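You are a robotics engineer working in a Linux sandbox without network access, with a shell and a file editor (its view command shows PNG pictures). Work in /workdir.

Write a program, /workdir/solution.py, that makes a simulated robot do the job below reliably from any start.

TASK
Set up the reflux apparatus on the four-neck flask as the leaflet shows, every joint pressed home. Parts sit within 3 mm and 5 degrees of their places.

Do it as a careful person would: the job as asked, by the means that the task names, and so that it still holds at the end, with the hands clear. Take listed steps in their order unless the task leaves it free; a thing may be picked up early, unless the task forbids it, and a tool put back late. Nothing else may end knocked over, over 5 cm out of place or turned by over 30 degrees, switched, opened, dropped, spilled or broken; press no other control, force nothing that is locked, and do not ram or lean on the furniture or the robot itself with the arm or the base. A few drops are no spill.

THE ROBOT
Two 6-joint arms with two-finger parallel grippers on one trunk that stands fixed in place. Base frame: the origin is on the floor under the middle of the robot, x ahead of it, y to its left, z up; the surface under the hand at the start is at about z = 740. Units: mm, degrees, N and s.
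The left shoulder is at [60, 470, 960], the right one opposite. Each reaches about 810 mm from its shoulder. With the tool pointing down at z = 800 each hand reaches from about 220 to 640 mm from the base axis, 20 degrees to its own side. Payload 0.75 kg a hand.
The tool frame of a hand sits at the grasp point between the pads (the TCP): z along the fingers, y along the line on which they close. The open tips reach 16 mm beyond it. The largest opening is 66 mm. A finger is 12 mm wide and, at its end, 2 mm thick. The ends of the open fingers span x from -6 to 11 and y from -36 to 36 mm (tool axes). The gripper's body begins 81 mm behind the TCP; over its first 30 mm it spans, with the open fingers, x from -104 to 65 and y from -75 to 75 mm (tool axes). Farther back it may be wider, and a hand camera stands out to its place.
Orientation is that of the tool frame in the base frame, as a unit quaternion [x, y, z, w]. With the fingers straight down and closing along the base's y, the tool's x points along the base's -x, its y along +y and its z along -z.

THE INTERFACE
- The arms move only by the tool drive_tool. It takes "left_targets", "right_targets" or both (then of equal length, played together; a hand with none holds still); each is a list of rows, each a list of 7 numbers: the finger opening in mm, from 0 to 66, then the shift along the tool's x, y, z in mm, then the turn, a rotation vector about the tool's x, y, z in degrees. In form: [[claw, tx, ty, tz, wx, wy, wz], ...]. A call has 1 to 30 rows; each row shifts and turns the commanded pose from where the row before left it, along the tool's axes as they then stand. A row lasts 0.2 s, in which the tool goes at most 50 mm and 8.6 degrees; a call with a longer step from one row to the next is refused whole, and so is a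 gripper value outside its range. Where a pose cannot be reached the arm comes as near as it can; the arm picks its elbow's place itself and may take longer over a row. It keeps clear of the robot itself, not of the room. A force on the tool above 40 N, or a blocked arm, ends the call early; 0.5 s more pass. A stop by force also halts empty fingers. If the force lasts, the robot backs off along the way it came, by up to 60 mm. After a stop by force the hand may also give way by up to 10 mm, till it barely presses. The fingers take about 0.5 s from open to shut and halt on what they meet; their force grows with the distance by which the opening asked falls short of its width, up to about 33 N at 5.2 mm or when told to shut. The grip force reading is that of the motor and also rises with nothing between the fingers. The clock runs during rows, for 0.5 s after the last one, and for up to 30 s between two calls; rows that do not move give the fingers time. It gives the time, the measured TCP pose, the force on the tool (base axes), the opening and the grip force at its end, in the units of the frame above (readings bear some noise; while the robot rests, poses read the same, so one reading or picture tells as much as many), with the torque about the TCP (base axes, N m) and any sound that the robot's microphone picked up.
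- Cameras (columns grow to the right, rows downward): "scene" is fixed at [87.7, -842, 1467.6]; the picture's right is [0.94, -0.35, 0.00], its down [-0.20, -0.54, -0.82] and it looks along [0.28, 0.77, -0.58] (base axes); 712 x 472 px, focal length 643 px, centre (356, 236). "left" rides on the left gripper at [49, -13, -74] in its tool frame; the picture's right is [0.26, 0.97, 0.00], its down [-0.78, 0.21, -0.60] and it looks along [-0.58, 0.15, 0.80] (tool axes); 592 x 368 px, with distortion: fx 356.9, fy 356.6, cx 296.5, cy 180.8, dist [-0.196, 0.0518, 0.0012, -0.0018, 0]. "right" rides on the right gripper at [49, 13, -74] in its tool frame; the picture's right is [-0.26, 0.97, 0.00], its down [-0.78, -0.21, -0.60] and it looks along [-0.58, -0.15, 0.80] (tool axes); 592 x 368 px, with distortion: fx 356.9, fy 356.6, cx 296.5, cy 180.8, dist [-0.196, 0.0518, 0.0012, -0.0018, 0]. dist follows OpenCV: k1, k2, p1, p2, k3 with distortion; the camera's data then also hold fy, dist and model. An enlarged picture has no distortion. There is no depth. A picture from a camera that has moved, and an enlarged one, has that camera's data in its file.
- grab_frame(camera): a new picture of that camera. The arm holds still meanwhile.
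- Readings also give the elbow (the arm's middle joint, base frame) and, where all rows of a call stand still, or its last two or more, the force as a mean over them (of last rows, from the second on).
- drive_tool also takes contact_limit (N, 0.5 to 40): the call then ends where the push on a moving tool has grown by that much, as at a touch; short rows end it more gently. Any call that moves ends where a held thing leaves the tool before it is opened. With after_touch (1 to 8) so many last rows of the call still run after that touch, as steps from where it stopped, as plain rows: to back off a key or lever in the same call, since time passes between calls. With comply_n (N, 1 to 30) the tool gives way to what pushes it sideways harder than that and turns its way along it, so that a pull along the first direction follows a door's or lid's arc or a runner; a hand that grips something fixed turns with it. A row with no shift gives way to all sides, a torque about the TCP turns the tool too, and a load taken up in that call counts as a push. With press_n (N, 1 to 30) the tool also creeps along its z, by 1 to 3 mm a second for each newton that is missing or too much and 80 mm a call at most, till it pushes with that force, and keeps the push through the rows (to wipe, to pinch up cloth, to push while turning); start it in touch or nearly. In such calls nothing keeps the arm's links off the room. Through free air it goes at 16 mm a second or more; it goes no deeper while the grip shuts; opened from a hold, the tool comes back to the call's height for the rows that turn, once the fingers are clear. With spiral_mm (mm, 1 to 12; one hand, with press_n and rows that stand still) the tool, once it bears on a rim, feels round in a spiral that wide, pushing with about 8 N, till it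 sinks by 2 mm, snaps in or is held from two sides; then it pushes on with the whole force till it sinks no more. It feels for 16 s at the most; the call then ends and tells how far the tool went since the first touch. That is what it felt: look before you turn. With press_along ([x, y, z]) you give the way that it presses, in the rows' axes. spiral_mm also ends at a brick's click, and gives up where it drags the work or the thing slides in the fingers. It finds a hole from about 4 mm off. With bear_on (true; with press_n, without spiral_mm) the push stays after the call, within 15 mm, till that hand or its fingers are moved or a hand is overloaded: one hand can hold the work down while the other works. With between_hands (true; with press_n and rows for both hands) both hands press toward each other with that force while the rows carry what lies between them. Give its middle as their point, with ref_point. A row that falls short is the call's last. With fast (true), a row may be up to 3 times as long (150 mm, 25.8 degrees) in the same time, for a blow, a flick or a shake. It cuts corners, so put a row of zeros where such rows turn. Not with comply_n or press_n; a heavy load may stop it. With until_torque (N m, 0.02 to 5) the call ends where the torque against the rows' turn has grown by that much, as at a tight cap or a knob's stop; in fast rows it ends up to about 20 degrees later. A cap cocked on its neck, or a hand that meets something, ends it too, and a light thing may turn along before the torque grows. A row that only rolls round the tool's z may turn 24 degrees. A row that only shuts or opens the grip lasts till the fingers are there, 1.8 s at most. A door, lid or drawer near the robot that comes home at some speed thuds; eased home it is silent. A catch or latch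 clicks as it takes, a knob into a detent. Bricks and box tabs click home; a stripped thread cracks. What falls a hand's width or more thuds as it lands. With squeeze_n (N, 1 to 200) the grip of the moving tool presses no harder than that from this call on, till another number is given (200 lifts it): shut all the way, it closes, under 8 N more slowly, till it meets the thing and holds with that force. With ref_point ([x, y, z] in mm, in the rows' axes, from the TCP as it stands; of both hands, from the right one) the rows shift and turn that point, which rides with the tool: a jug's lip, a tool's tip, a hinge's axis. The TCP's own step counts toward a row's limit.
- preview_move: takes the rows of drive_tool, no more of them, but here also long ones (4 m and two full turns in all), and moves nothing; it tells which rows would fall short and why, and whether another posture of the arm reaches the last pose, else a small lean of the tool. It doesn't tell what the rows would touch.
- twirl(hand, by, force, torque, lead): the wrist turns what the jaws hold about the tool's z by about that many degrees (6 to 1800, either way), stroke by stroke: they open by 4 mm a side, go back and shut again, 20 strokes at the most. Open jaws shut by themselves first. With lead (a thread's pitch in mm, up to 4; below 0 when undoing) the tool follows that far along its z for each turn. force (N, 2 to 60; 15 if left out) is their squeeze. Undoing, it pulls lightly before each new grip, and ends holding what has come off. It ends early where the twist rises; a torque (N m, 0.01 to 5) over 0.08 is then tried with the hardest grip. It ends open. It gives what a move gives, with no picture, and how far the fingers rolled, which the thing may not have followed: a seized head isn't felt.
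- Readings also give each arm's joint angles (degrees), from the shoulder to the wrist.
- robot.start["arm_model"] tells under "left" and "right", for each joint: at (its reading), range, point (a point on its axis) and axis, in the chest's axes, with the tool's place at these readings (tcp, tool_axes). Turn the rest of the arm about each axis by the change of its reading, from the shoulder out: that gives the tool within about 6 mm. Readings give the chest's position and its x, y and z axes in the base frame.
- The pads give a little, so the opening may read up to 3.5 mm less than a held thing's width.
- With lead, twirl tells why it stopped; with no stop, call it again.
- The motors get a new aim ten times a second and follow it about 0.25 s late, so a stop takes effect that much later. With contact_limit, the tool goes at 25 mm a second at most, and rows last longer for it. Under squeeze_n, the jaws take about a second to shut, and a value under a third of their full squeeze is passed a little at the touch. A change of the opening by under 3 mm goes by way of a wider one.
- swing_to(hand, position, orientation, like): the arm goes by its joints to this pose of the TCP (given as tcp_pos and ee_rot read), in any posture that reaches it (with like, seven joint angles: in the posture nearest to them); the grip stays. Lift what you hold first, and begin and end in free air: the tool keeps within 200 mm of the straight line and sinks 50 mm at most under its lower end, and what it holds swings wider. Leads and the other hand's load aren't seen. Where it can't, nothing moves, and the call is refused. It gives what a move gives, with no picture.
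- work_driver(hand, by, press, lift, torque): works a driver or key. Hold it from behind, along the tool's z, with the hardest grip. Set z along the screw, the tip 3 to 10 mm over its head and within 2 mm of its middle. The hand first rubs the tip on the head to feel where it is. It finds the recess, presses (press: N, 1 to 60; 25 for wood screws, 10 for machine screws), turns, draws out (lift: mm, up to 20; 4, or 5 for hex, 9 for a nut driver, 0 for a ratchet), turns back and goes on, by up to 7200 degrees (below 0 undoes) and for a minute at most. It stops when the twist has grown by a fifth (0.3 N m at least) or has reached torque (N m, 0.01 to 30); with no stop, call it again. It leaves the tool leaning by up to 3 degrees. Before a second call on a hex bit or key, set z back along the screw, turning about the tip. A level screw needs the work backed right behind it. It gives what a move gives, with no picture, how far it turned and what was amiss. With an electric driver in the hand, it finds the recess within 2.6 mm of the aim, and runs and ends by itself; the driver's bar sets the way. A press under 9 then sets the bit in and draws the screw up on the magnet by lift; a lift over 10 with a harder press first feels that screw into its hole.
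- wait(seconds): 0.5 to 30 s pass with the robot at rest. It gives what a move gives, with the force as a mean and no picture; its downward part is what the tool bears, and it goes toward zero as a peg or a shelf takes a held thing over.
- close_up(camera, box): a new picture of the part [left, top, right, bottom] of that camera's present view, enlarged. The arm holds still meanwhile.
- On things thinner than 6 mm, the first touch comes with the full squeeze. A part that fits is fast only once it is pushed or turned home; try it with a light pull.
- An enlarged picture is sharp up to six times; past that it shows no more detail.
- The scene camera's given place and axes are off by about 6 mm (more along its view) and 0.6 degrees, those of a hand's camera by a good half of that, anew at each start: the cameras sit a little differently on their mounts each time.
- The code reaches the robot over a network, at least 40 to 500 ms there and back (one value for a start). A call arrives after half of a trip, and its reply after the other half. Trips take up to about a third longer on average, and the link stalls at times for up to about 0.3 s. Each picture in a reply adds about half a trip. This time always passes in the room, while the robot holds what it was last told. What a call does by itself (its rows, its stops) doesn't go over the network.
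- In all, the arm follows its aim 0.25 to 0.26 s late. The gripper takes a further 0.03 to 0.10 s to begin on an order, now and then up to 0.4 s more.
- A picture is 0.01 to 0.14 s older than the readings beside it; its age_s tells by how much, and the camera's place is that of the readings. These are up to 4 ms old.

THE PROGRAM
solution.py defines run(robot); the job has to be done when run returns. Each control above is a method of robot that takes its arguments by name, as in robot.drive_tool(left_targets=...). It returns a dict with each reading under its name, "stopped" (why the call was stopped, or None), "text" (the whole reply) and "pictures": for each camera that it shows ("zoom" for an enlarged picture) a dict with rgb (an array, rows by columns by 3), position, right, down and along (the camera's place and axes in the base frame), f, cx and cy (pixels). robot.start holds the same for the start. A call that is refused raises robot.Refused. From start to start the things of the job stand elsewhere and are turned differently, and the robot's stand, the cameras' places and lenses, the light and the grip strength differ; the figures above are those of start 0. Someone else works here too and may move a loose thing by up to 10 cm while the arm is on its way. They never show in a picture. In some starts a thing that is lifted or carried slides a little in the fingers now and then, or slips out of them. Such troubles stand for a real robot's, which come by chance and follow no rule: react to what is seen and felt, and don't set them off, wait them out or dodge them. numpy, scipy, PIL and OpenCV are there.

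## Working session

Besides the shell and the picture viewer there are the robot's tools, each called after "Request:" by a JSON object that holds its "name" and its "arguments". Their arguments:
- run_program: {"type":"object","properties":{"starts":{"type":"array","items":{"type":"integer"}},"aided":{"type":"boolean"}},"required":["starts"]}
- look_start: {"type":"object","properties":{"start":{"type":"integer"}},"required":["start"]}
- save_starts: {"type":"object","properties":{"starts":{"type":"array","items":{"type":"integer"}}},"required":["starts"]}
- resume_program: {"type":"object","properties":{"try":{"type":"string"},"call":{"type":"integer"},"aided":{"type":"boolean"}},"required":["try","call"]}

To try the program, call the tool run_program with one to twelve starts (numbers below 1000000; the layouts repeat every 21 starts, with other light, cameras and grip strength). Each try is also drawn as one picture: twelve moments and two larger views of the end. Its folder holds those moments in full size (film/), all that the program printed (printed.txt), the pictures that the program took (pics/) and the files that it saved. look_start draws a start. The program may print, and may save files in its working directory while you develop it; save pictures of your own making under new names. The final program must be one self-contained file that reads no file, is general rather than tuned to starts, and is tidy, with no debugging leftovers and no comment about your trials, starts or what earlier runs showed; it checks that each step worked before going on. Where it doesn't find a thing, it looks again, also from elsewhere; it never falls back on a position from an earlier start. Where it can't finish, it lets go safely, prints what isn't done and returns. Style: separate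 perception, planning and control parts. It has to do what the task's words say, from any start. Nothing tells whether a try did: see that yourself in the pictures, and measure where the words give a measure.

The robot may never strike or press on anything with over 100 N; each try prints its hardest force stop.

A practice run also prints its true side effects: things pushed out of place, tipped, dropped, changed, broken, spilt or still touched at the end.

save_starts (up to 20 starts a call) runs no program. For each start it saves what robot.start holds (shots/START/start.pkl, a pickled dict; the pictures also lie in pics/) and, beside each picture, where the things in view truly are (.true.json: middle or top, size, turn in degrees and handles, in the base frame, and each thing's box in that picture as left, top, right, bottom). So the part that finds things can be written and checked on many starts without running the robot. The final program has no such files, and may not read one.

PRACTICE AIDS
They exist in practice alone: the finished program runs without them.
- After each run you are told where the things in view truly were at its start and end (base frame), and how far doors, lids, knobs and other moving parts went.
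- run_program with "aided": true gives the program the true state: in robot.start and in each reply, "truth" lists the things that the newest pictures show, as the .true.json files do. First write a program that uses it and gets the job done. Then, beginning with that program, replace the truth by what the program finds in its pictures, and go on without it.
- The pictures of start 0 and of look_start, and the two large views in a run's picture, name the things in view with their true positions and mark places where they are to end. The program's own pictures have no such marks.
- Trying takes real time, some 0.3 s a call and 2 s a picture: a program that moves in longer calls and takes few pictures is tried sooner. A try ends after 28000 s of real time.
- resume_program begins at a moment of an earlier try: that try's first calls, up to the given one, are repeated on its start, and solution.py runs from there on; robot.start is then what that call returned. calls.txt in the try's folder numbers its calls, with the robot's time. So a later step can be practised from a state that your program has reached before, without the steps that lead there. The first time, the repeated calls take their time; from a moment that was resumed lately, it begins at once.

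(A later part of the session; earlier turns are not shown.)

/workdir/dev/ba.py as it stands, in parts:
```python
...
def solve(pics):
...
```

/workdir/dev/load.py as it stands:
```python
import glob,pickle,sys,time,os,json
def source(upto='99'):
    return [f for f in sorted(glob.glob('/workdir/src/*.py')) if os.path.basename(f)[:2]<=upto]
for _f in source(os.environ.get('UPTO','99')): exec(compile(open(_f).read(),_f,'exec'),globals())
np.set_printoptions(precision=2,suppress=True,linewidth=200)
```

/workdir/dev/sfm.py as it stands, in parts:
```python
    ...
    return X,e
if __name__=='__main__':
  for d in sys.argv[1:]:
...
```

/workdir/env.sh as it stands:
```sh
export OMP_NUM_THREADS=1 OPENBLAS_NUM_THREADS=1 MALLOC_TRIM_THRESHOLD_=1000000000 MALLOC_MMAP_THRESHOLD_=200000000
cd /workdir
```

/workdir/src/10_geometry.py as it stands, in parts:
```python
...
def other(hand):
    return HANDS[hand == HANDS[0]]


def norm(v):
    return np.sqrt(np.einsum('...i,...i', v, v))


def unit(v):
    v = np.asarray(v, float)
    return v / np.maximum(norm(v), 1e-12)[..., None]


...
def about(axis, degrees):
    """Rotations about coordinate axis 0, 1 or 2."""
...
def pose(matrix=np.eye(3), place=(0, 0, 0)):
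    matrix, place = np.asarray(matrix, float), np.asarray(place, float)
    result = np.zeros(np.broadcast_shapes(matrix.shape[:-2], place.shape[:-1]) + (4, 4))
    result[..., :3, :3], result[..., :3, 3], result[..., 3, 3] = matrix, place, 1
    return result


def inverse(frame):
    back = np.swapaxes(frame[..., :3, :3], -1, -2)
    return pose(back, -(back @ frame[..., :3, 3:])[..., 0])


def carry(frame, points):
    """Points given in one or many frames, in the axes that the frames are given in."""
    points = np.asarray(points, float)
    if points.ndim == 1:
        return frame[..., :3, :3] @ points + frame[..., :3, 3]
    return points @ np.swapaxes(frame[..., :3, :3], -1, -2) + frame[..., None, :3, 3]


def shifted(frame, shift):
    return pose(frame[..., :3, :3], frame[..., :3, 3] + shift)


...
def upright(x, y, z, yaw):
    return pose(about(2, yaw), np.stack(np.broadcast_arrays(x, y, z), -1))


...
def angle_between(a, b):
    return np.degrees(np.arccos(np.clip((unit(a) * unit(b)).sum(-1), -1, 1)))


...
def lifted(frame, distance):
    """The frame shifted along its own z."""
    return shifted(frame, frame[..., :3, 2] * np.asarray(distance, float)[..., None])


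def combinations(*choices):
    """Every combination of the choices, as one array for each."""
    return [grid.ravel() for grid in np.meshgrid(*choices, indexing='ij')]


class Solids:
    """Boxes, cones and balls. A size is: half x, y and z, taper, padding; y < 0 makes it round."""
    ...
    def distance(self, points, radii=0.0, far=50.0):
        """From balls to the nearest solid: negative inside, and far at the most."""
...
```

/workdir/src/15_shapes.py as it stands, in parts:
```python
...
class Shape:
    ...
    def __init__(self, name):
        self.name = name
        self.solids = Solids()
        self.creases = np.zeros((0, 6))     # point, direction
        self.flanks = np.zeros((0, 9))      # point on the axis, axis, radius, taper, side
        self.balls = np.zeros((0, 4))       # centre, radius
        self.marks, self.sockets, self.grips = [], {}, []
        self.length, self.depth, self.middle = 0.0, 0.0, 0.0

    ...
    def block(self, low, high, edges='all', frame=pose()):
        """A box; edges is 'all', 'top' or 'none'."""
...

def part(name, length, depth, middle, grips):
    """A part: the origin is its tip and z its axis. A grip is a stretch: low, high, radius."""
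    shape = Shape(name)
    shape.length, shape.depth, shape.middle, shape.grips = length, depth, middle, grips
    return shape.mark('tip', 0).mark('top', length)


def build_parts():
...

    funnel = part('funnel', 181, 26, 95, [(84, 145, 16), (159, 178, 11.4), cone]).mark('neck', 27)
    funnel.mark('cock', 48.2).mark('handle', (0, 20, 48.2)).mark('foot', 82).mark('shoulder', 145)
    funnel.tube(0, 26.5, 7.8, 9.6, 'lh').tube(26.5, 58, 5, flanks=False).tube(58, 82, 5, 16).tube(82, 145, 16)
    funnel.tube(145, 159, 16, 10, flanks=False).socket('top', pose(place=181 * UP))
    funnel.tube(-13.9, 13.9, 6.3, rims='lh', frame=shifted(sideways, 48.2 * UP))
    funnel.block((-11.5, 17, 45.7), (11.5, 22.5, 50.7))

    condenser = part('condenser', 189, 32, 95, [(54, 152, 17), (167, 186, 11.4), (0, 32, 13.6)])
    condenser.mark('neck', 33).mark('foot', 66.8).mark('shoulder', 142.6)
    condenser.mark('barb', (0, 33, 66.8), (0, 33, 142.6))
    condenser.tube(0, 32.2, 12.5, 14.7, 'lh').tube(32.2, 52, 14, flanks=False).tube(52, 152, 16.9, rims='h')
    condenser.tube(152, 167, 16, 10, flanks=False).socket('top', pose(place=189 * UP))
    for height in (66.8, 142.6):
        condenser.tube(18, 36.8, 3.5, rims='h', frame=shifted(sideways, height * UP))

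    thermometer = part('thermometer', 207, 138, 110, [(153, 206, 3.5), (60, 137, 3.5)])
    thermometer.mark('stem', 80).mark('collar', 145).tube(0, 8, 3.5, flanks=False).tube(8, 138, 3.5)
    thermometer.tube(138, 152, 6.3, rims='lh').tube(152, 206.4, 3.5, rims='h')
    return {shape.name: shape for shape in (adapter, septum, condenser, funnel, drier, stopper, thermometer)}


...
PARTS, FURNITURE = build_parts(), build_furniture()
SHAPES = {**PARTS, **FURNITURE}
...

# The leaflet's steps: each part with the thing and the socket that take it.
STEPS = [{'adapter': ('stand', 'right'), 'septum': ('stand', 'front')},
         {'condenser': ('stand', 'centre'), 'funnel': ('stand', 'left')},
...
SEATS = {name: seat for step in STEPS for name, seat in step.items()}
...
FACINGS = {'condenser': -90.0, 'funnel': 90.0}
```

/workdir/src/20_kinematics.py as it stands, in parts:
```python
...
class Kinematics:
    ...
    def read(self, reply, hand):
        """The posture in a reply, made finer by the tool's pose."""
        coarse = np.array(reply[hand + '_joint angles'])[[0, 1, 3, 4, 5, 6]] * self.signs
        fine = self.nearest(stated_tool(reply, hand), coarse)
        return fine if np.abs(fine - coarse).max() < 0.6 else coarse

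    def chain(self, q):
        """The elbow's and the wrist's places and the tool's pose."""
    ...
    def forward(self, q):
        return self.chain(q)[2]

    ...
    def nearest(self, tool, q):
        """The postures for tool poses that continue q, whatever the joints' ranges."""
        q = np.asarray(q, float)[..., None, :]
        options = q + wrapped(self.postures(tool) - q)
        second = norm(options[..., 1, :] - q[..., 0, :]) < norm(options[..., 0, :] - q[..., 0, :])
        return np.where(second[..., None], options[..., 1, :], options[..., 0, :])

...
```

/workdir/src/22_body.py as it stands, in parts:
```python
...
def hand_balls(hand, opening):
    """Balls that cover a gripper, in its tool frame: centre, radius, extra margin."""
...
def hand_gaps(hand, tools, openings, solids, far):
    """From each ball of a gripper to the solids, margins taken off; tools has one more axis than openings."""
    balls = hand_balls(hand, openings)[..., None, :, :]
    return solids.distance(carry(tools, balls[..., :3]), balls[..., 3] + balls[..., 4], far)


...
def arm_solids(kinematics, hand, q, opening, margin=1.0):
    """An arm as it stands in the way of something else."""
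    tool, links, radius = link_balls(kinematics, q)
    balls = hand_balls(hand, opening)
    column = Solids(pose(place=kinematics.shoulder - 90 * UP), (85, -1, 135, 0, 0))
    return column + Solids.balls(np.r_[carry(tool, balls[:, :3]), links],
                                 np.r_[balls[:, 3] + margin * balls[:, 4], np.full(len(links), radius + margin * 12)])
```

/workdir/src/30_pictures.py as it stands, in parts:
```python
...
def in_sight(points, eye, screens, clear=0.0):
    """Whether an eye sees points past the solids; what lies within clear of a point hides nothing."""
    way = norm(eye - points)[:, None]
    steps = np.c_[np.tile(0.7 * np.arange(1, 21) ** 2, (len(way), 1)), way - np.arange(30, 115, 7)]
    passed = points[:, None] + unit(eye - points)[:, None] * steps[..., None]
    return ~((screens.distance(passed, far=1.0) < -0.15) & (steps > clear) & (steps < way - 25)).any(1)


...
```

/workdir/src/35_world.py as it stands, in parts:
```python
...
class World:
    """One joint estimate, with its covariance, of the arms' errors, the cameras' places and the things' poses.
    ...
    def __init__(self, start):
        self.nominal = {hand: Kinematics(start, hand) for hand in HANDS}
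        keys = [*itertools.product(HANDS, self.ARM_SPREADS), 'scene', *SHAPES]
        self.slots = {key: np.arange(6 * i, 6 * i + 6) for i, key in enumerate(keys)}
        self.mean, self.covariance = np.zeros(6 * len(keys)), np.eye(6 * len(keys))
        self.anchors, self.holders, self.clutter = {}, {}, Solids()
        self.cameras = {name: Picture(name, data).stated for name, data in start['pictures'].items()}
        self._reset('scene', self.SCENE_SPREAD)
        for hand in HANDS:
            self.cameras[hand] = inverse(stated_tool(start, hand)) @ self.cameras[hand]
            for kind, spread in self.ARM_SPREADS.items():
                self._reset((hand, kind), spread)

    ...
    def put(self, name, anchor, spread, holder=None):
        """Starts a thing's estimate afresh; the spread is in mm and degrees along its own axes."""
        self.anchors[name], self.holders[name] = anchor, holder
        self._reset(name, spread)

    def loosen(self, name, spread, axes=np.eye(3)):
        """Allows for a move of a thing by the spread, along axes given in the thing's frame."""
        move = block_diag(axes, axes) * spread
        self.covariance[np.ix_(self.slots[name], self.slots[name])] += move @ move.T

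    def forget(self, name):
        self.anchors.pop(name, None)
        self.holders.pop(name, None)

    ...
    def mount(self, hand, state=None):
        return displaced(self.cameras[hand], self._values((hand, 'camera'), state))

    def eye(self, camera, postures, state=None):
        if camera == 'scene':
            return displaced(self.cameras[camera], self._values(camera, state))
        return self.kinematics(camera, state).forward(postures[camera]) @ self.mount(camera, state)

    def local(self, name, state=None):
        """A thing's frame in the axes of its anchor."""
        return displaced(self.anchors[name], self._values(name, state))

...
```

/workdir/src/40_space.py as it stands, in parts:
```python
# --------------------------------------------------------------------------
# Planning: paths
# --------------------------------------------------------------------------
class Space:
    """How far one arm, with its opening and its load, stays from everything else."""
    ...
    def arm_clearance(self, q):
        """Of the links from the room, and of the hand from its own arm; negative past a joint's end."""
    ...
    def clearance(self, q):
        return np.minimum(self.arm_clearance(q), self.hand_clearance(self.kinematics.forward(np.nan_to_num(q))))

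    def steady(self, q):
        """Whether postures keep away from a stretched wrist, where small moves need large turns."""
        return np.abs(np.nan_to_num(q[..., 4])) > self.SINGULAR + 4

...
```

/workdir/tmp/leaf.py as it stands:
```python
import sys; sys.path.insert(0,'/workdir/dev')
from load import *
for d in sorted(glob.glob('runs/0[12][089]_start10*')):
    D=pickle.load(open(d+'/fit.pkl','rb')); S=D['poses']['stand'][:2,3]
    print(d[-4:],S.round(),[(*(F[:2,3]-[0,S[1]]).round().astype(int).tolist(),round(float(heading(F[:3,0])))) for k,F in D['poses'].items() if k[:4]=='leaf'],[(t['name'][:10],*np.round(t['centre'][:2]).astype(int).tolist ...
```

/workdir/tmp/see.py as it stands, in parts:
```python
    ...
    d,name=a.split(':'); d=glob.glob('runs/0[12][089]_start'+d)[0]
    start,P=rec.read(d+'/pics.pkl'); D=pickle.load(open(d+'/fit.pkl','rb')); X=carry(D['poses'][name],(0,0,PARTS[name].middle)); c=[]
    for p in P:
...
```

```bash
. /workdir/env.sh; cat > src/45_grasps.py <<'E'
NO_WAY = -1000.0
BACK = 45.0         # mm that a hand comes straight in, and goes straight out
HOVER = 18.0        # mm between a part's tip and its socket before it goes in


@dataclass
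class Grasps:
    """Ways to hold a part. Those of one kind differ only by a turn about the part's axis."""
    holds: np.ndarray       # the tool's pose in the part's frame
    widths: np.ndarray
    merits: np.ndarray
    kinds: np.ndarray

    def __getitem__(self, index):
        return Grasps(self.holds[index], self.widths[index], self.merits[index], self.kinds[index])

    @classmethod
    def repeated(cls, hold, width, count):
        return cls(np.tile(hold, (count, 1, 1)), np.full(count, width), np.zeros(count), np.zeros(count, int))


@cache
def grasps_of(name, fine=False):
    """All grasps across a part's axis: by height, by slant to the axis, by depth in the fingers and by turn."""
    shape, rows = PARTS[name], []
    slants = np.arange(10, 171, 10) if fine else np.array([20, 40, 55, 70, 90, 115, 140])
    for low, high, radius in shape.grips:
        heights = np.arange(high, low + 3, -2.5) if high - low < 20 else np.arange(high - 6, low + 3, -12)
        height, slant, depth = combinations(heights, np.r_[0, slants, -slants, 180], (7, 11.5))
        cosine, sine = np.cos(np.radians(slant)), np.abs(np.sin(np.radians(slant)))
        down, up = (np.minimum((16 + way * np.sign(cosine) * depth) / (np.abs(cosine) + 1e-6), 6 / (sine + 1e-6))
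                    for way in (-1, 1))
        contact = np.minimum(height + up, high) - np.maximum(height - down, low)
        merit = np.minimum(contact, 14) / 9 - np.abs(height - shape.middle) / 150 - 0.7 * (depth > 10)
        merit += 0.3 * ((slant > -100) & (slant < 30))
        rows.append(np.c_[height, slant, depth, np.full(len(height), 2 * radius), merit][contact > 6.5])
    rows = np.concatenate(rows)
    kinds, turns = combinations(np.arange(len(rows)), np.arange(0, 360, 7.5 if fine else 15))
    height, slant, depth, widths, merits = rows[kinds].T
    holds = lifted(upright(0, 0, height, turns) @ pose(about(1, 180 - slant)), -depth)
    grasps = Grasps(holds, widths, merits, kinds)
    return grasps[hand_gaps('right', holds[:, None], widths + 4, shape.solids, 2).min((1, 2)) > -0.3]


@dataclass
class Reach:
    """How an arm takes a part from a place, or brings it there."""
    hand: str
    frame: np.ndarray       # of the part in that place
    hold: np.ndarray
    width: float
    opening: float
    posture: np.ndarray
    lift: np.ndarray        # the straight move that frees the part from the place
    merit: float
    host: str = 'stand'     # the thing that the place belongs to
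    direct: bool = False    # whether the same hold brings the part home


@dataclass
class Options:
    """Grasps of a part in places, rated for one hand."""
    hand: str
    frames: np.ndarray
    grasps: Grasps
    lift: np.ndarray
    merits: np.ndarray
    postures: np.ndarray
    openings: np.ndarray

    @property
    def possible(self):
        return self.merits > NO_WAY / 2

    def reach(self, i, more=0.0):
        return Reach(self.hand, self.frames[i], self.grasps.holds[i], self.grasps.widths[i], self.openings[i],
                     self.postures[i], self.lift, self.merits[i] + more)

    def best(self, more=0.0):
        total = self.merits + more
        if total.max(initial=NO_WAY) < NO_WAY / 2:
            return None
        return self.reach(total.argmax(), (total - self.merits)[total.argmax()])


class Assessor:
    """Rates grasps for one hand: coming in open, and going out shut along a lift."""

    SPARES = (26, 13)       # mm by which the fingers open wider than what they hold

    def __init__(self, kinematics, hand, q, obstacles, slack=0.0):
        self.kinematics, self.hand, self.q, self.obstacles, self.slack = kinematics, hand, q, obstacles, slack
        self.tips = hand_balls(hand, 0)[:, 2] > -10

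    def _roughly_free(self, tools):
        bulk = np.array([(0, 62, -83, 24), (0, -62, -83, 24), (-98, 0, -111, 36), (-5, 0, -172, 42), (48, 0, -82, 15)])
        return self.obstacles.distance(carry(tools, bulk[:, :3]), bulk[:, 3], 1).min(1) + self.slack > 0

    def _comfort(self, ways, openings):
        gaps = hand_gaps(self.hand, ways, openings, self.obstacles, 13).min(1) + self.slack
        near, far = gaps[:, self.tips].min(1), gaps[:, ~self.tips].min(1)
        return np.where(np.minimum(near, far) > 0.3, np.sqrt(np.clip(near / 4, 0, 1)) + np.clip(far / 12, 0, 1), NO_WAY)

    def _arm_merits(self, ways):
        """For the better of both wrist postures along ways of the tool: its merit, and its start."""
        kinematics = self.kinematics
        paths = kinematics.nearest(ways[:, None], kinematics.postures(ways[:, 0])[:, :, None])
        bent = np.nan_to_num(paths[..., 4] * np.sign(paths[..., :1, 4])) - Space.SINGULAR - 4
        ease = np.minimum(kinematics.room(paths) - Space.LEAST_ROOM, bent).min(-1)
        links, space = np.full(ease.shape, -1.0), Space(kinematics, self.hand, self.obstacles, Arm.WIDEST)
        links[ease > 0] = space.arm_clearance(paths[ease > 0][:, [0, 3, 6]]).min(-1)
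        travel = norm(np.nan_to_num(paths[:, :, 0]) - self.q) / 400
        merits = np.where(links > 0, np.minimum(links / 20, 1) + np.minimum(ease / 15, 1) - travel, NO_WAY)
        return merits.max(1), paths[np.arange(len(ways)), merits.argmax(1), 0]

    def options(self, name, frames, grasps, lift):
        frames, count = np.broadcast_to(frames, grasps.holds.shape), len(grasps.holds)
        options = Options(self.hand, frames, grasps, lift, np.full(count, NO_WAY), np.zeros((count, 6)), np.zeros(count))
        tools = frames @ grasps.holds
        chosen = np.nonzero(self.kinematics.room(self.kinematics.postures(tools)).max(1) > Space.LEAST_ROOM)[0]
        chosen = chosen[self._roughly_free(tools[chosen])]
        ways = np.stack([tools[chosen], *(lifted(tools[chosen], -share * BACK) for share in (0.3, 0.65, 1)),
                         *(shifted(tools[chosen], share * lift) for share in (0.3, 0.65, 1))], 1)
        merits, options.postures[chosen] = self._arm_merits(ways)
        good = merits > NO_WAY / 2
        merits[good] += self._comfort(ways[good][:, [0, 4, 5, 6]], grasps.widths[chosen[good]])
        for spare in self.SPARES:
            good = (merits > NO_WAY / 2) & (options.merits[chosen] < merits + 2 + spare / 40)
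            some, opening = chosen[good], grasps.widths[chosen[good]] + spare
            merit = merits[good] + self._comfort(ways[good, :4], opening) + spare / 40
            own = hand_gaps(self.hand, inverse(frames[some])[:, None] @ ways[good, :3], opening, PARTS[name].solids, 2)
            better = (merit > np.maximum(options.merits[some], NO_WAY / 2)) & (own.min((1, 2)) + self.slack > 1.5)
            options.merits[some[better]], options.openings[some[better]] = merit[better], opening[better]
        return options


def shared_gaps(hand, hold, width, grasps):
    """The gaps that the other hand, taking these grasps, keeps from this one as it holds and leaves."""
    least = Assessor.SPARES[1]
    balls = [(lifted(hold, -back), hand_balls(hand, width + spare)) for back, spare in ((0, 0), (0, least), (BACK / 3, least))]
    giver = sum((Solids.balls(b[:, :3], b[:, 3] + b[:, 4]).at(frame) for frame, b in balls), Solids())
    gaps = hand_gaps(other(hand), grasps.holds[:, None], grasps.widths, giver, 10).min((1, 2))
    ways = np.stack([lifted(grasps.holds[gaps > 2], -back) for back in (0, BACK / 3, BACK)], 1)
    coming = hand_gaps(other(hand), ways, grasps.widths[gaps > 2] + least, giver, 10).min((1, 2))
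    gaps[gaps > 2] = np.minimum(gaps[gaps > 2], coming)
    return gaps
E
cat > src/47_planner.py <<'E'
class Surroundings:
    """What stands in the arms' way, for the world as it is known."""

    PARKED = np.array([-20.0, -35, 125, 0, 70, 0])

    def __init__(self, world, arms):
        self.world, self.arms = world, arms
        self.rng = np.random.default_rng(0)
        self.unseen = Solids()      # where things may be that have not been found

    @property
    def postures(self):
        return {hand: arm.q for hand, arm in self.arms.items()}

    def parked(self, hand):
        return self.PARKED * (-1 if hand == 'left' else 1) ** np.array([1, 0, 0, 1, 0, 1])

    def room(self, without=()):
        """All that stands in the way, but for the arms and what they hold."""
        held = [name for name, holder in self.world.holders.items() if holder]
        solids = self.world.solids(self.postures, [*without, *held]) + PLATFORM + TABLETOP + self.unseen
        x, y = self.world.frame('leaflet')[:2, 3] if 'leaflet' in self.world.anchors else (620, 0)
        for beside in (-700, 700) + (-280, 0, 280) * ('leaflet' not in self.world.anchors):
            solids += SHAPES['leaflet'].solids.at(upright(x, y + beside, TABLE, 0))
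        return solids + Solids(pose(place=(x + 197, 0, 1000)), (100, 1500, 1000, 0, 0))

    def load(self, hand):
        """Balls, in the tool's frame, that cover what a hand holds."""
        loads = [np.c_[carry(self.world.local(name), SHAPES[name].balls[:, :3]), SHAPES[name].balls[:, 3]]
                 for name, holder in self.world.holders.items() if holder == hand]
        return np.concatenate([np.zeros((0, 4)), *loads])

    def arm(self, hand, q=None, opening=None):
        """An arm with its load, as it stands in the other's way."""
        q = self.arms[hand].q if q is None else q
        kinematics, load = self.world.kinematics(hand), self.load(hand)
        solids = arm_solids(kinematics, hand, q, opening or self.arms[hand].width)
        return solids + Solids.balls(carry(kinematics.forward(q), load[:, :3]), load[:, 3])

    def space(self, hand, also=Solids()):
        obstacles = self.room() + self.arm(other(hand)) + also
        return Space(self.world.kinematics(hand), hand, obstacles, self.arms[hand].width, self.load(hand))

    def viewpoints(self, hand, points, about_things=(), doubt=np.eye(3), also=Solids(), nearest=230.0):
        """Postures, the best first, from which a hand's camera sees the points and lessens a doubt most."""
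        count, kinematics, arm, middle = 1500, self.world.kinematics(hand), self.arms[hand], points.mean(0)
        bearing, dip, roll, aside, over, away = self.rng.uniform(
            (-180, 0, -180, -0.15, -0.25, nearest), (180, 80, 180, 0.15, -0.05, nearest + 250), (count, 6)).T
        turns = about(2, bearing) @ about(1, 90 + dip) @ about(2, np.where(np.arange(count) % 3, roll / 4 - 90, roll))
        eyes = pose(turns, middle - away[:, None] * np.einsum('nij,nj->ni', turns, unit(np.c_[aside, over, np.ones(count)])))
        q = kinematics.postures(eyes @ inverse(self.world.mount(hand))).reshape(-1, 6)
        space = self.space(hand, also)
        q = q[(kinematics.room(q) > 10) & space.steady(q)]
        q = q[space.clearance(q) > 25]
        places = (kinematics.forward(q) @ self.world.mount(hand))[:, :3, 3]
        screens = self.world.screens(hand, self.postures, {h: a.width for h, a in self.arms.items()}, about_things)
        shown = in_sight(np.tile(points, (len(q), 1)), np.repeat(places, len(points), 0), screens, clear=3)
        along = unit(middle - places)
        gain = 8 * (np.eye(3) - along[:, :, None] * along[:, None]) / np.trace(doubt)
        left = np.trace(np.linalg.solve(np.eye(3) + doubt @ gain, doubt), axis1=1, axis2=2) / np.trace(doubt)
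        merits = 3 * shown.reshape(-1, len(points)).mean(1) - 3 * left - norm(middle - places) / 400 - norm(q - arm.q) / 300
        return [(merits[i], hand, q[i]) for i in np.argsort(-merits)[:4]]


class Planner(Surroundings):
    """Chooses the part to move next, and the hand, the grasp and the place for it."""

    def _supposing(self, seated=(), gone=(), placed=None):
        """A planner for the world with some parts home, taken away or placed elsewhere."""
        planner = copy.copy(self)
        planner.world = copy.deepcopy(self.world)
        for name in seated:
            planner.world.put(name, planner.seat(name), np.ones(6))
        for name in gone:
            planner.world.forget(name)
        for name, frame in (placed or {}).items():
            planner.world.put(name, frame, np.ones(6))
        return planner

    def _some(self, merits, count):
        """The indices of a varied choice among the good ones."""
        order = np.argsort(-merits - self.rng.uniform(0, 1.5, len(merits)))[:count]
        return order[merits[order] > NO_WAY / 2]

    def _assessor(self, hand, name, slack=0.0):
        beside = arm_solids(self.world.kinematics(other(hand)), other(hand), self.parked(other(hand)), Arm.WIDEST)
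        return Assessor(self.world.kinematics(hand), hand, self.arms[hand].q, self.room([name]) + beside, slack)

    def _in_hand(self, name):
        hand = self.world.holders[name]
        return hand, inverse(self.world.local(name)), self.arms[hand].width + 1

    def _balls(self, name, frames):
        return carry(frames, SHAPES[name].balls[:, :3]), SHAPES[name].balls[:, 3]

    def seat(self, name):
        """The frame that a part has when it is home."""
        host, socket = SEATS[name]
        mouth = self.world.frame(host) @ SHAPES[host].sockets[socket]
        return lifted(mouth, -PARTS[name].depth) @ pose(about(2, FACINGS.get(name, 0)))

    def _loose(self, but=None):
        return [name for name in PARTS if name in self.world.anchors and not self.world.holders[name] and name != but]

    def _burdened(self, name):
        """Whether another part rests on this one."""
        centres, radii = self._balls(name, self.world.frame(name))
        for second in self._loose(name):
            others, sizes = self._balls(second, self.world.frame(second))
            between = others[:, None] - centres
            gaps = norm(between) - radii - sizes[:, None]
            if gaps.min() < 2 and unit(between.reshape(-1, 3)[gaps.argmin()])[2] > 0.5:
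                return True
        return False

    def way_out(self, name):
        """The straight move that frees a part from where it rests, or None."""
        frame = self.world.frame(name)
        if self._burdened(name):
            return None
        sleeves = [self.world.frame(host) @ mouth for host in self.world.anchors
                   for mouth in SHAPES[host].sockets.values() if host != name and not self.world.holders[host]]
        for x, y, z in (carry(inverse(frame), mouth[:3, 3]) for mouth in sleeves):
            if np.hypot(x, y) < 8 and 0 < z < PARTS[name].depth + 5:
                return frame[:3, 2] * (z + HOVER)
        bearing, lean = combinations(np.arange(0, 360, 30), (0, 25, 50))
        lifts = 35 * (about(2, bearing) @ about(1, lean))[..., 2]
        frames = shifted(frame, lifts[:, None] * np.array([0.15, 0.3, 0.65, 1])[:, None])
        gaps = self.world.solids(self.postures, [name]).distance(*self._balls(name, frames), far=8).min(-1)
        return lifts[(gaps.sum(1) - lean / 8).argmax()]

    def _picks(self, name, fine):
        """Both hands' options for picking a part up, if there is any."""
        lift = self.way_out(name)
        picks = [self._assessor(hand, name).options(name, self.world.frame(name), grasps_of(name, fine), lift)
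                 for hand in HANDS if lift is not None]
        return [options for options in picks if options.possible.any()]

    def _can_pick(self, name):
        return bool(self._picks(name, False) or self._picks(name, True))

    def in_the_way(self, todo):
        """The part that has to be set aside first, so that each can be picked up in its turn; or None."""
        for i, name in enumerate(todo):
            if self._supposing(seated=todo[:i])._can_pick(name):
                continue
            if self._can_pick(name):
                return name
            centres, radii = self._balls(name, self.world.frame(name))
            near = sorted((second for second in todo if second != name), key=lambda second: SHAPES[second].solids.at(
                self.world.frame(second)).distance(centres, radii, 300).min())
            for gone in (near[:1], near[1:2], near[:2], near[:3]):
                if gone and self._supposing(gone=gone)._can_pick(name):
                    return next(filter(self._can_pick, gone), None)
        return None

    def _at_seat(self, hand, name, frames, grasps, slack=0.0):
        lift = self.seat(name)[:3, 2] * (PARTS[name].depth + HOVER)
        return self._assessor(hand, name, slack).options(name, frames, grasps, lift)

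    def _seating_merits(self, hand, name, faced, grasps, wanted):
        """For each wanted grasp, how well it would bring the part home."""
        merits = np.full(len(wanted), NO_WAY)
        tried = wanted if faced else np.isin(grasps.kinds, grasps.kinds[wanted])
        merits[tried] = self._at_seat(hand, name, self.seat(name), grasps[tried]).merits + grasps.merits[tried]
        best_of_kind = np.full(len(wanted), NO_WAY)
        np.maximum.at(best_of_kind, grasps.kinds, merits)
        return merits if faced else best_of_kind[grasps.kinds]

    def seating(self, name, faced):
        """How the hand that holds a part brings it home, or None."""
        hand, hold, width = self._in_hand(name)
        frames = self.seat(name) @ pose(about(2, np.arange(0, 1 if faced else 360, 5)))
        reach = self._at_seat(hand, name, frames, Grasps.repeated(hold, width, len(frames)), slack=2.0).best()
        return reach and replace(reach, host=SEATS[name][0], direct=True)

    def _for_passing(self, name, faced, picks):
        """For each of a hand's picks, how well the other hand could take over and bring the part home."""
        grasps = grasps_of(name)
        seats = self._seating_merits(other(picks.hand), name, faced, grasps, np.ones(len(grasps.kinds), bool))
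        onward, takers = np.zeros(len(picks.merits)), self._some(seats, 150)
        for i in self._some(picks.merits + picks.grasps.merits, 25):
            gaps = shared_gaps(picks.hand, picks.grasps.holds[i], picks.grasps.widths[i], grasps[takers])
            onward[i] = np.max((seats[takers] + gaps / 3)[gaps > 2], initial=0)
        return onward + picks.grasps.merits

    def picking(self, name, faced, homeward=True, shun=()):
        """How to pick a part up, best so that the same grasp brings it home; or None."""
        picks = []
        for fine in (False, True):
            picks, found = self._picks(name, fine) or picks, []
            for options in picks:
                for failed in shun:
                    alike = angle_between((options.frames @ options.grasps.holds)[:, :3, 2], (failed.frame @ failed.hold)[:3, 2])
                    options.merits -= 1.5 * (alike < 25) * (failed.hand == options.hand)
                found.append(options.best(self._seating_merits(options.hand, name, faced, options.grasps, options.possible)
                                          if homeward else options.grasps.merits))
            if any(found):
                return replace(max(filter(None, found), key=lambda reach: reach.merit), direct=homeward)
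        found = [options.best(self._for_passing(name, faced, options)) for options in picks]
        return max(found, key=lambda reach: reach.merit, default=None)

    def handover(self, name, faced):
        """The giver's and the taker's reach for passing a part to the other hand in the air, or None."""
        giver, hold, width = self._in_hand(name)
        taker, grasps, room = other(giver), grasps_of(name), self.room([name])
        seats = self._seating_merits(taker, name, faced, grasps, np.ones(len(grasps.kinds), bool))
        onward = np.where(seats > NO_WAY / 2, seats, grasps.merits - 4)
        some = self._some(onward, 2500)
        gaps = shared_gaps(giver, hold, width, grasps[some])
        onward = np.where(gaps > 3, onward[some] + gaps / 3, NO_WAY)
        middles = self.rng.uniform((270, -260, 860), (430, 260, 1120), (5000, 3))
        frames = lifted(pose(Rotation.random(len(middles), self.rng).as_matrix(), middles), -hold[2, 3])
        frames = frames[room.distance(*self._balls(name, frames)).min(1) > 35]
        giving, taking = (Assessor(self.world.kinematics(hand), hand, self.arms[hand].q, room, slack)
                          for hand, slack in ((giver, 2.0), (taker, 0.0)))
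        gifts = giving.options(name, frames, Grasps.repeated(hold, width, len(frames)), 0 * UP)
        a, b = combinations(self._some(gifts.merits, 150), self._some(onward, 40))
        takes = taking.options(name, frames[a], grasps[some[b]], 0 * UP)
        for i in self._some(gifts.merits[a] + takes.merits + onward[b], 60):
            gift, take = (replace(reach, opening=reach.width + Assessor.SPARES[1])
                          for reach in (gifts.reach(a[i]), takes.reach(i)))
            if self._links_clear(gift, take) and self._links_clear(take, gift):
                return gift, replace(take, direct=seats[some[b[i]]] > NO_WAY / 2)
        return None

    def _links_clear(self, moving, resting):
        """Whether the links of an arm that comes or goes straight keep clear of the other arm."""
        kinematics = self.world.kinematics(moving.hand)
        path = kinematics.nearest(lifted(moving.frame @ moving.hold, [0, -BACK]), moving.posture)
        standing = arm_solids(self.world.kinematics(resting.hand), resting.hand, resting.posture, resting.opening)
        return Space(kinematics, moving.hand, standing, moving.opening).arm_clearance(path).min() > 10

    def _rests(self, name):
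        """Free places for a part, in cups and on the table: their hosts, frames and merits."""
        shape, count = PARTS[name], 4000
        x, y, yaw, roll = self.rng.uniform((260, -420, 0, 0), (560, 420, 360, 360), (count, 4)).T
        tilt = self.rng.choice([90, 0] if name != 'thermometer' else [90], count)
        frames = lifted(upright(x, y, 0, yaw) @ pose(about(1, tilt) @ about(2, roll)), -shape.middle)
        centres, radii = self._balls(name, frames)
        frames[:, 2, 3] = TABLE + np.where(tilt, frames[:, 2, 3] - (centres[..., 2] - radii).min(1), 0)
        free = self.world.solids(self.postures, [name]).distance(*self._balls(name, frames)).min(1)
        hosts, merits = ['stand'] * count, np.where(free > 20, free / 50 + 2 * ((tilt == 0) == (shape.length < 100)), NO_WAY)
        for host, place in CUPS.get(shape.foot, ()):
            if host in self.world.anchors:
                turned = self.world.frame(host) @ upright(*place, np.arange(0, 360, 10))
                free = self.world.solids(self.postures, [name, host]).distance(*self._balls(name, turned)).min(1)
                hosts, frames = hosts + [host] * len(turned), np.r_[frames, turned]
                merits = np.r_[merits, np.where(free > 15, free / 50 + 4, NO_WAY)]
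        return hosts, frames, merits

    def resting(self, name, todo, faced):
        """How the hand that holds a part sets it down, best where it can be taken straight home from; or None."""
        hand, hold, width = self._in_hand(name)
        hosts, frames, merits = self._rests(name)
        middles = carry(frames, PARTS[name].middle * UP)[:, :2]
        for second in ['stand', *self._loose(name)]:
            apart = norm(middles - carry(self.world.frame(second), SHAPES[second].middle * UP)[:2])
            merits -= np.maximum((190 if second == 'stand' else 130) - apart, 0) / 20
        lift = UP * (min(PARTS[name].depth, 70) + HOVER)
        options = self._assessor(hand, name, slack=1.0).options(name, frames, Grasps.repeated(hold, width, len(frames)), lift)
        merits, first = merits + options.merits - np.abs(middles[:, 1] - self.seat(name)[1, 3]) / 200, None
        for _ in range(6):
            i = merits.argmax()
            if merits[i] < NO_WAY / 2:
                break
            reach = replace(options.reach(i), host=hosts[i])
            later = self._supposing(seated=todo[:todo.index(name)], placed={name: frames[i]}).picking(name, faced)
            if later and later.direct:
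                return replace(reach, direct=True)
            first = first or reach
            merits[norm(middles - middles[i]) < 70] = NO_WAY
        return first
E
python3 - <<'E'
s=open('src/15_shapes.py').read()
s=s.replace("self.length, self.depth, self.middle = 0.0, 0.0, 0.0","self.length, self.depth, self.middle, self.foot = 0.0, 0.0, 0.0, ''")
s=s.replace('''def part(name, length, depth, middle, grips):''','''def part(name, length, depth, middle, grips, foot='small cone'):''')
s=s.replace("shape.length, shape.depth, shape.middle, shape.grips = length, depth, middle, grips","shape.length, shape.depth, shape.middle, shape.grips, shape.foot = length, depth, middle, grips, foot")
s=s.replace("(167, 186, 11.4), (0, 32, 13.6)])","(167, 186, 11.4), (0, 32, 13.6)], 'large cone')")
s=s.replace("(60, 137, 3.5)])","(60, 137, 3.5)], 'bulb')")
s=s.replace('''
# The leaflet's steps''','''# Where the floors of the cups lie that take each kind of foot.
CUPS = {'small cone': [('holder', (0, -75, 16)), *(('rack', (0, y, 16)) for y in (-84, -28, 28, 84))],
        'large cone': [('holder', (0, 75, 16))], 'bulb': [('holder', (0, 0, 16))]}

# The leaflet's steps''')
open('src/15_shapes.py','w').write(s)
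s=open('src/40_space.py').read()
s=s.replace("# Planning: paths","# Planning: paths, grasps, viewpoints and places")
open('src/40_space.py','w').write(s)
s=open('src/35_world.py').read()
s=s.replace('''    def loosen(self, name, spread, axes=np.eye(3)):
        """Allows for a move of a thing by the spread, along axes given in the thing's frame."""
        move = block_diag(axes, axes) * spread
        self.covariance[np.ix_(self.slots[name], self.slots[name])] += move @ move.T
''','''    def loosen(self, key, spread, pivot=pose()):
        """Allows for a move by the spread, along and about the axes of a pivot in the thing's frame."""
        axes = pivot[:3, :3]
        move = np.block([[axes, np.radians(np.cross(pivot[:3, 3], axes.T).T)], [0 * axes, axes]]) * spread
        self.covariance[np.ix_(self.slots[key], self.slots[key])] += move @ move.T
''')
open('src/35_world.py','w').write(s)
E
cat > tmp/plan.py <<'E'
import sys; sys.path.insert(0,'/workdir/dev')
from load import *
class A:
    def __init__(s,q): s.q=q; s.width=66.
def setup(d):
    import rec
    start,P=rec.read(d+'/pics.pkl'); start['pictures']={p['cam']:dict(p,rgb=rec.rgb(p)) for p in P[:3]}; D=pickle.load(open(d+'/fit.pkl','rb')); w=World(start)
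    for k,F in D['poses'].items():
        if k[:4]=='leaf':
            if abs(F[1,3]-D['poses']['stand'][1,3])>200: continue
            k='leaflet'
        w.put(k,F,[1]*6)
    arms={h:A(None) for h in HANDS}; p=Planner(w,arms)
    for h in HANDS: arms[h].q=p.parked(h)
    return w,p,arms
def desc(r):
    z=r.hold[:3,2]; a=angle_between(z,-UP)*(1 if r.hold[2,0]<0 else -1); return '%s h%.0f a%.0f m%.1f'%(r.hand[0],(r.hold[2,3]+7*z[2]),a,r.merit)
if __name__=='__main__':
  for d in sys.argv[1:]:
    w,p,arms=setup(d); t0=time.process_time(); out=[]; todo=list(SEATS); check=True
    for it in range(14):
        if not todo: break
        aside=p.in_the_way(todo) if check else None; check=bool(aside); name=aside or todo[0]
        faced=name in FACINGS; r=p.picking(name,faced,not aside); o=name[:4]+' '
        if r is None: out.append(o+'NOPICK'); w.put(name,p.seat(name),[1]*6); todo.remove(name); continue
        show=not r.direct; o+=desc(r)
        for i in range(4):
            w.put(name,inverse(r.hold),[1]*6,r.hand); arms[r.hand].q=r.posture; arms[r.hand].width=r.width-1; arms[other(r.hand)].q=p.parked(other(r.hand)); arms[other(r.hand)].width=66
            s=None if aside else p.seating(name,faced)
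            if s: o+='/%.1f'%s.merit; todo.remove(name); break
            h=None if aside else p.handover(name,faced)
            if not(h and h[1].direct):
                s=p.resting(name,todo,faced)
                if s and (s.direct or not h): o+=' REST %s %s %s %s'%(s.host,s.frame[:2,3].round(),round(s.frame[2,2]),s.direct); break
            if not h: o+=' STUCK'; break
            r=h[1]; o+=' >>'+desc(r)
        if show: out.append(o)
        if s: w.put(name,s.frame,[1]*6)
        else: break
        for h in HANDS: arms[h].q=p.parked(h); arms[h].width=66
    print(d[-4:],round(time.process_time()-t0),todo,' | '.join(out),flush=True)
E
export UPTO=60; (timeout 570 python3 tmp/plan.py runs/018_start100* runs/019_start101[0-6] > tmp/p1.txt 2>&1 &) ; timeout 570 python3 tmp/plan.py runs/019_start101[78] runs/020_start10*; sleep 5; cat tmp/p1.txt
```

```text
1017 12 [] 
1018 25 [] dryi r h71 a20 m7.6 REST rack [ 482. -420.] 1 True | funn r h91 a-70 m19.0 >>l h173 a-20 m6.4/6.2
1019 12 [] 
1020 12 [] 
1021 11 [] 
1022 23 [] cond r h176 a-40 m19.0 >>l h98 a-55 m6.2/6.4
1023 20 [] sept r h8 a-180 m19.1 >>l h40 a0 m6.4/6.4
1024 20 [] funn l h139 a-40 m19.0 >>r h103 a-90 m6.4/6.2
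1025 15 [] 
1026 24 [] cond r h98 a-55 m8.1 REST stand [262.  87.] 1 True
1027 27 [] stop r h34 a0 m8.2 REST rack [ 287. -153.] 1 True
1008 16 [] 
1009 158 ['adapter', 'septum', 'condenser', 'funnel', 'drying tube', 'stopper', 'thermometer'] funn l h127 a20 m8.0 REST stand [269. 129.] 1 True | ther l h107 a-55 m8.1 REST holder [476. 129.] 1 False | ther l h107 a-55 m8.1 REST holder [476. 129.] 1 False | ther l h107 a-55 m8.1 REST holder [476. 129.] 1 False | ther l h107 a-55 m8.1 REST holder [476. 129.] 1 False | ther l h107 a-55 m8.1 REST holder [476. 129.] 1 False | ther l h107 a-55 m8.1 REST holder [476. 129.] 1 False | ther l h107 a-55 m8.1 REST holder [476. 129.] 1 False | ther l h107 a-55 m8.1 REST holder [476. 129.] 1 False | ther l h107 a-55 m8.1 REST holder [476. 129.] 1 False | ther l h107 a-55 m8.1 REST holder [476. 129.] 1 False | ther l h107 a-55 m8.1 REST holder [476. 129.] 1 False | ther l h107 a-55 m8.1 REST holder [476. 129.] 1 False | ther l h107 a-55 m8.1 REST holder [476. 129.] 1 False
1010 23 [] cond l h122 a-50 m19.1 >>r h74 a-70 m6.3/6.1
```

```bash
. /workdir/env.sh; cat tmp/p1.txt | tail -6 | cut -c1-400; cat > tmp/why2.py <<'E'
import sys; sys.path.insert(0,'/workdir/tmp')
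from plan import *
import load
d,name='018_start1009','stopper'
w,p,arms=setup('runs/'+d); F=w.frame(name); w.forget('funnel'); g=grasps_of(name,True); h='left'; A=p._assessor(h,name); T=F@g.holds; print(p.way_out(name))
gp=hand_gaps(h,T[:,None],g.widths+13,A.obstacles,20).min((1,2)); k=A.kinematics; ok=(gp>0)&(k.room(k.postures(T)).max(1)>0)
for i in np.nonzero(ok)[0][::3]:
    ways=np.stack([T[i],*(lifted(T[i],-b) for b in (13,30,45)),*(shifted(T[i],b*UP) for b in (10,22,35))])
    G=hand_gaps(h,ways[None],g.widths[[i]]+13,A.obstacles,20)[0]; q=k.postures(T[i]); j=k.room(q).argmax(); path=k.nearest(ways,q[j])
    print(T[i,:3,2],G.min(1),G.argmin(1),k.room(path).min().round(),Space(k,h,A.obstacles,66).arm_clearance(path),path[0])
E
UPTO=60 python3 tmp/why2.py; cat tmp/a.log | grep recall
```

```text
1011 17 [] 
1012 27 [] stop r h34 a20 m8.2 REST rack [ 360. -188.] 1 True
1013 14 [] 
1014 11 [] 
1015 22 [] funn r h167 a70 m6.1 REST rack [ 514. -400.] 1 True | dryi r h71 a-55 m7.4 REST stand [262.  33.] 1 True
1016 13 [] 
[ 0.  0. 35.]
[-0.13 -0.49 -0.86] [ 6.05 10.61  8.39  9.03  7.72  7.72  7.72] [49 51 51 51 49 49 49] 3.0 [-50.   -50.    -5.92   6.95 -50.   -50.   -50.  ] [ -40.1    67.07   31.84  -29.01   69.89 -107.08]
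[-0.13 -0.49 -0.86] [ 8.64 10.48  8.44  9.61  9.94  9.4   8.38] [49 51 51 51 49 51 51] 4.0 [-50.   -50.    -4.34   8.67 -50.   -50.   -50.  ] [ -39.91   66.47   32.77  -29.1    69.69 -106.73]
[-0.13 -0.49 -0.86] [ 2.81 10.63  9.47  9.05  7.71  7.71  7.71] [49 51 51 51 49 49 49] 2.0 [-50.   -50.   -10.39   2.51 -50.   -50.   -50.  ] [ -40.11   67.51   31.92  -29.1    69.43 -106.81]
[-0.13 -0.49 -0.86] [ 1.42 10.64 10.2   9.08  7.71  7.71  7.7 ] [49 51 51 51 49 49 49] 2.0 [-50.   -50.   -12.62   0.29 -50.   -50.   -50.  ] [ -40.11   67.73   31.95  -29.15   69.21 -106.68]
[-0.13 -0.49 -0.86] [ 4.06 10.51  9.58  9.63  9.92  9.92  8.6 ] [49 51 55 51 49 49 51] 3.0 [-50.   -50.   -11.04   2.03 -50.   -50.   -50.  ] [ -39.91   67.13   32.9   -29.24   69.01 -106.32]
2000 355 0.747 recall 0.674 median 2.04 p90 4.33 false/pic 16.50
4000 913 0.704 recall 0.739 median 1.97 p90 4.36 false/pic 17.71
```

```bash
. /workdir/env.sh; python3 - <<'E'
s=open('src/47_planner.py').read()
s=s.replace("def resting(self, name, todo, faced):","def resting(self, name, todo, faced, origin):")
s=s.replace('''        for second in ['stand', *self._loose(name)]:''','''        merits[norm(frames[:, :2, 3] - origin[:2, 3]) < 80] -= 10
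        for second in ['stand', *self._loose(name)]:''')
open('src/47_planner.py','w').write(s)
s=open('tmp/plan.py').read()
s=s.replace("p.resting(name,todo,faced)","p.resting(name,todo,faced,origin)").replace("show=not r.direct;","origin=r.frame; show=not r.direct;")
open('tmp/plan.py','w').write(s)
E
UPTO=60 python3 tmp/plan.py runs/018_start1009; cat > tmp/k.py <<'E'
import sys; sys.path.insert(0,'/workdir/tmp')
from plan import *
w,p,arms=setup('runs/018_start1009')
for h in HANDS: print(w.kinematics(h).chain(p.parked(h)), p.space(h).clearance(p.parked(h)))
E
UPTO=60 python3 tmp/k.py
```

```text
1009 155 ['adapter', 'septum', 'condenser', 'funnel', 'drying tube', 'stopper', 'thermometer'] funn l h127 a20 m8.0 REST stand [269. 129.] 1 True | ther l h107 a-55 m8.1 REST holder [476. 129.] 1 False | ther l h107 a-55 m8.1 REST holder [476. 129.] 1 False | ther l h107 a-55 m8.1 REST holder [476. 129.] 1 False | ther l h107 a-55 m8.1 REST holder [476. 129.] 1 False | ther l h107 a-55 m8.1 REST holder [476. 129.] 1 False | ther l h107 a-55 m8.1 REST holder [476. 129.] 1 False | ther l h107 a-55 m8.1 REST holder [476. 129.] 1 False | ther l h107 a-55 m8.1 REST holder [476. 129.] 1 False | ther l h107 a-55 m8.1 REST holder [476. 129.] 1 False | ther l h107 a-55 m8.1 REST holder [476. 129.] 1 False | ther l h107 a-55 m8.1 REST holder [476. 129.] 1 False | ther l h107 a-55 m8.1 REST holder [476. 129.] 1 False | ther l h107 a-55 m8.1 REST holder [476. 129.] 1 False
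(array([ -55.39,  427.76, 1240.31]), array([ 226.51,  530.37, 1240.31]), array([[  -0.88,   -0.34,    0.32,  290.71],
       [  -0.32,    0.94,    0.12,  553.73],
       [  -0.34,    0.  ,   -0.94, 1052.61],
       [   0.  ,    0.  ,    0.  ,    1.  ]])) 40.0
(array([ -55.37, -428.17, 1240.27]), array([ 226.58, -530.79, 1240.27]), array([[  -0.88,    0.34,    0.32,  290.77],
       [   0.32,    0.94,   -0.12, -554.16],
       [  -0.34,    0.  ,   -0.94, 1052.57],
       [   0.  ,    0.  ,    0.  ,    1.  ]])) 40.0
```

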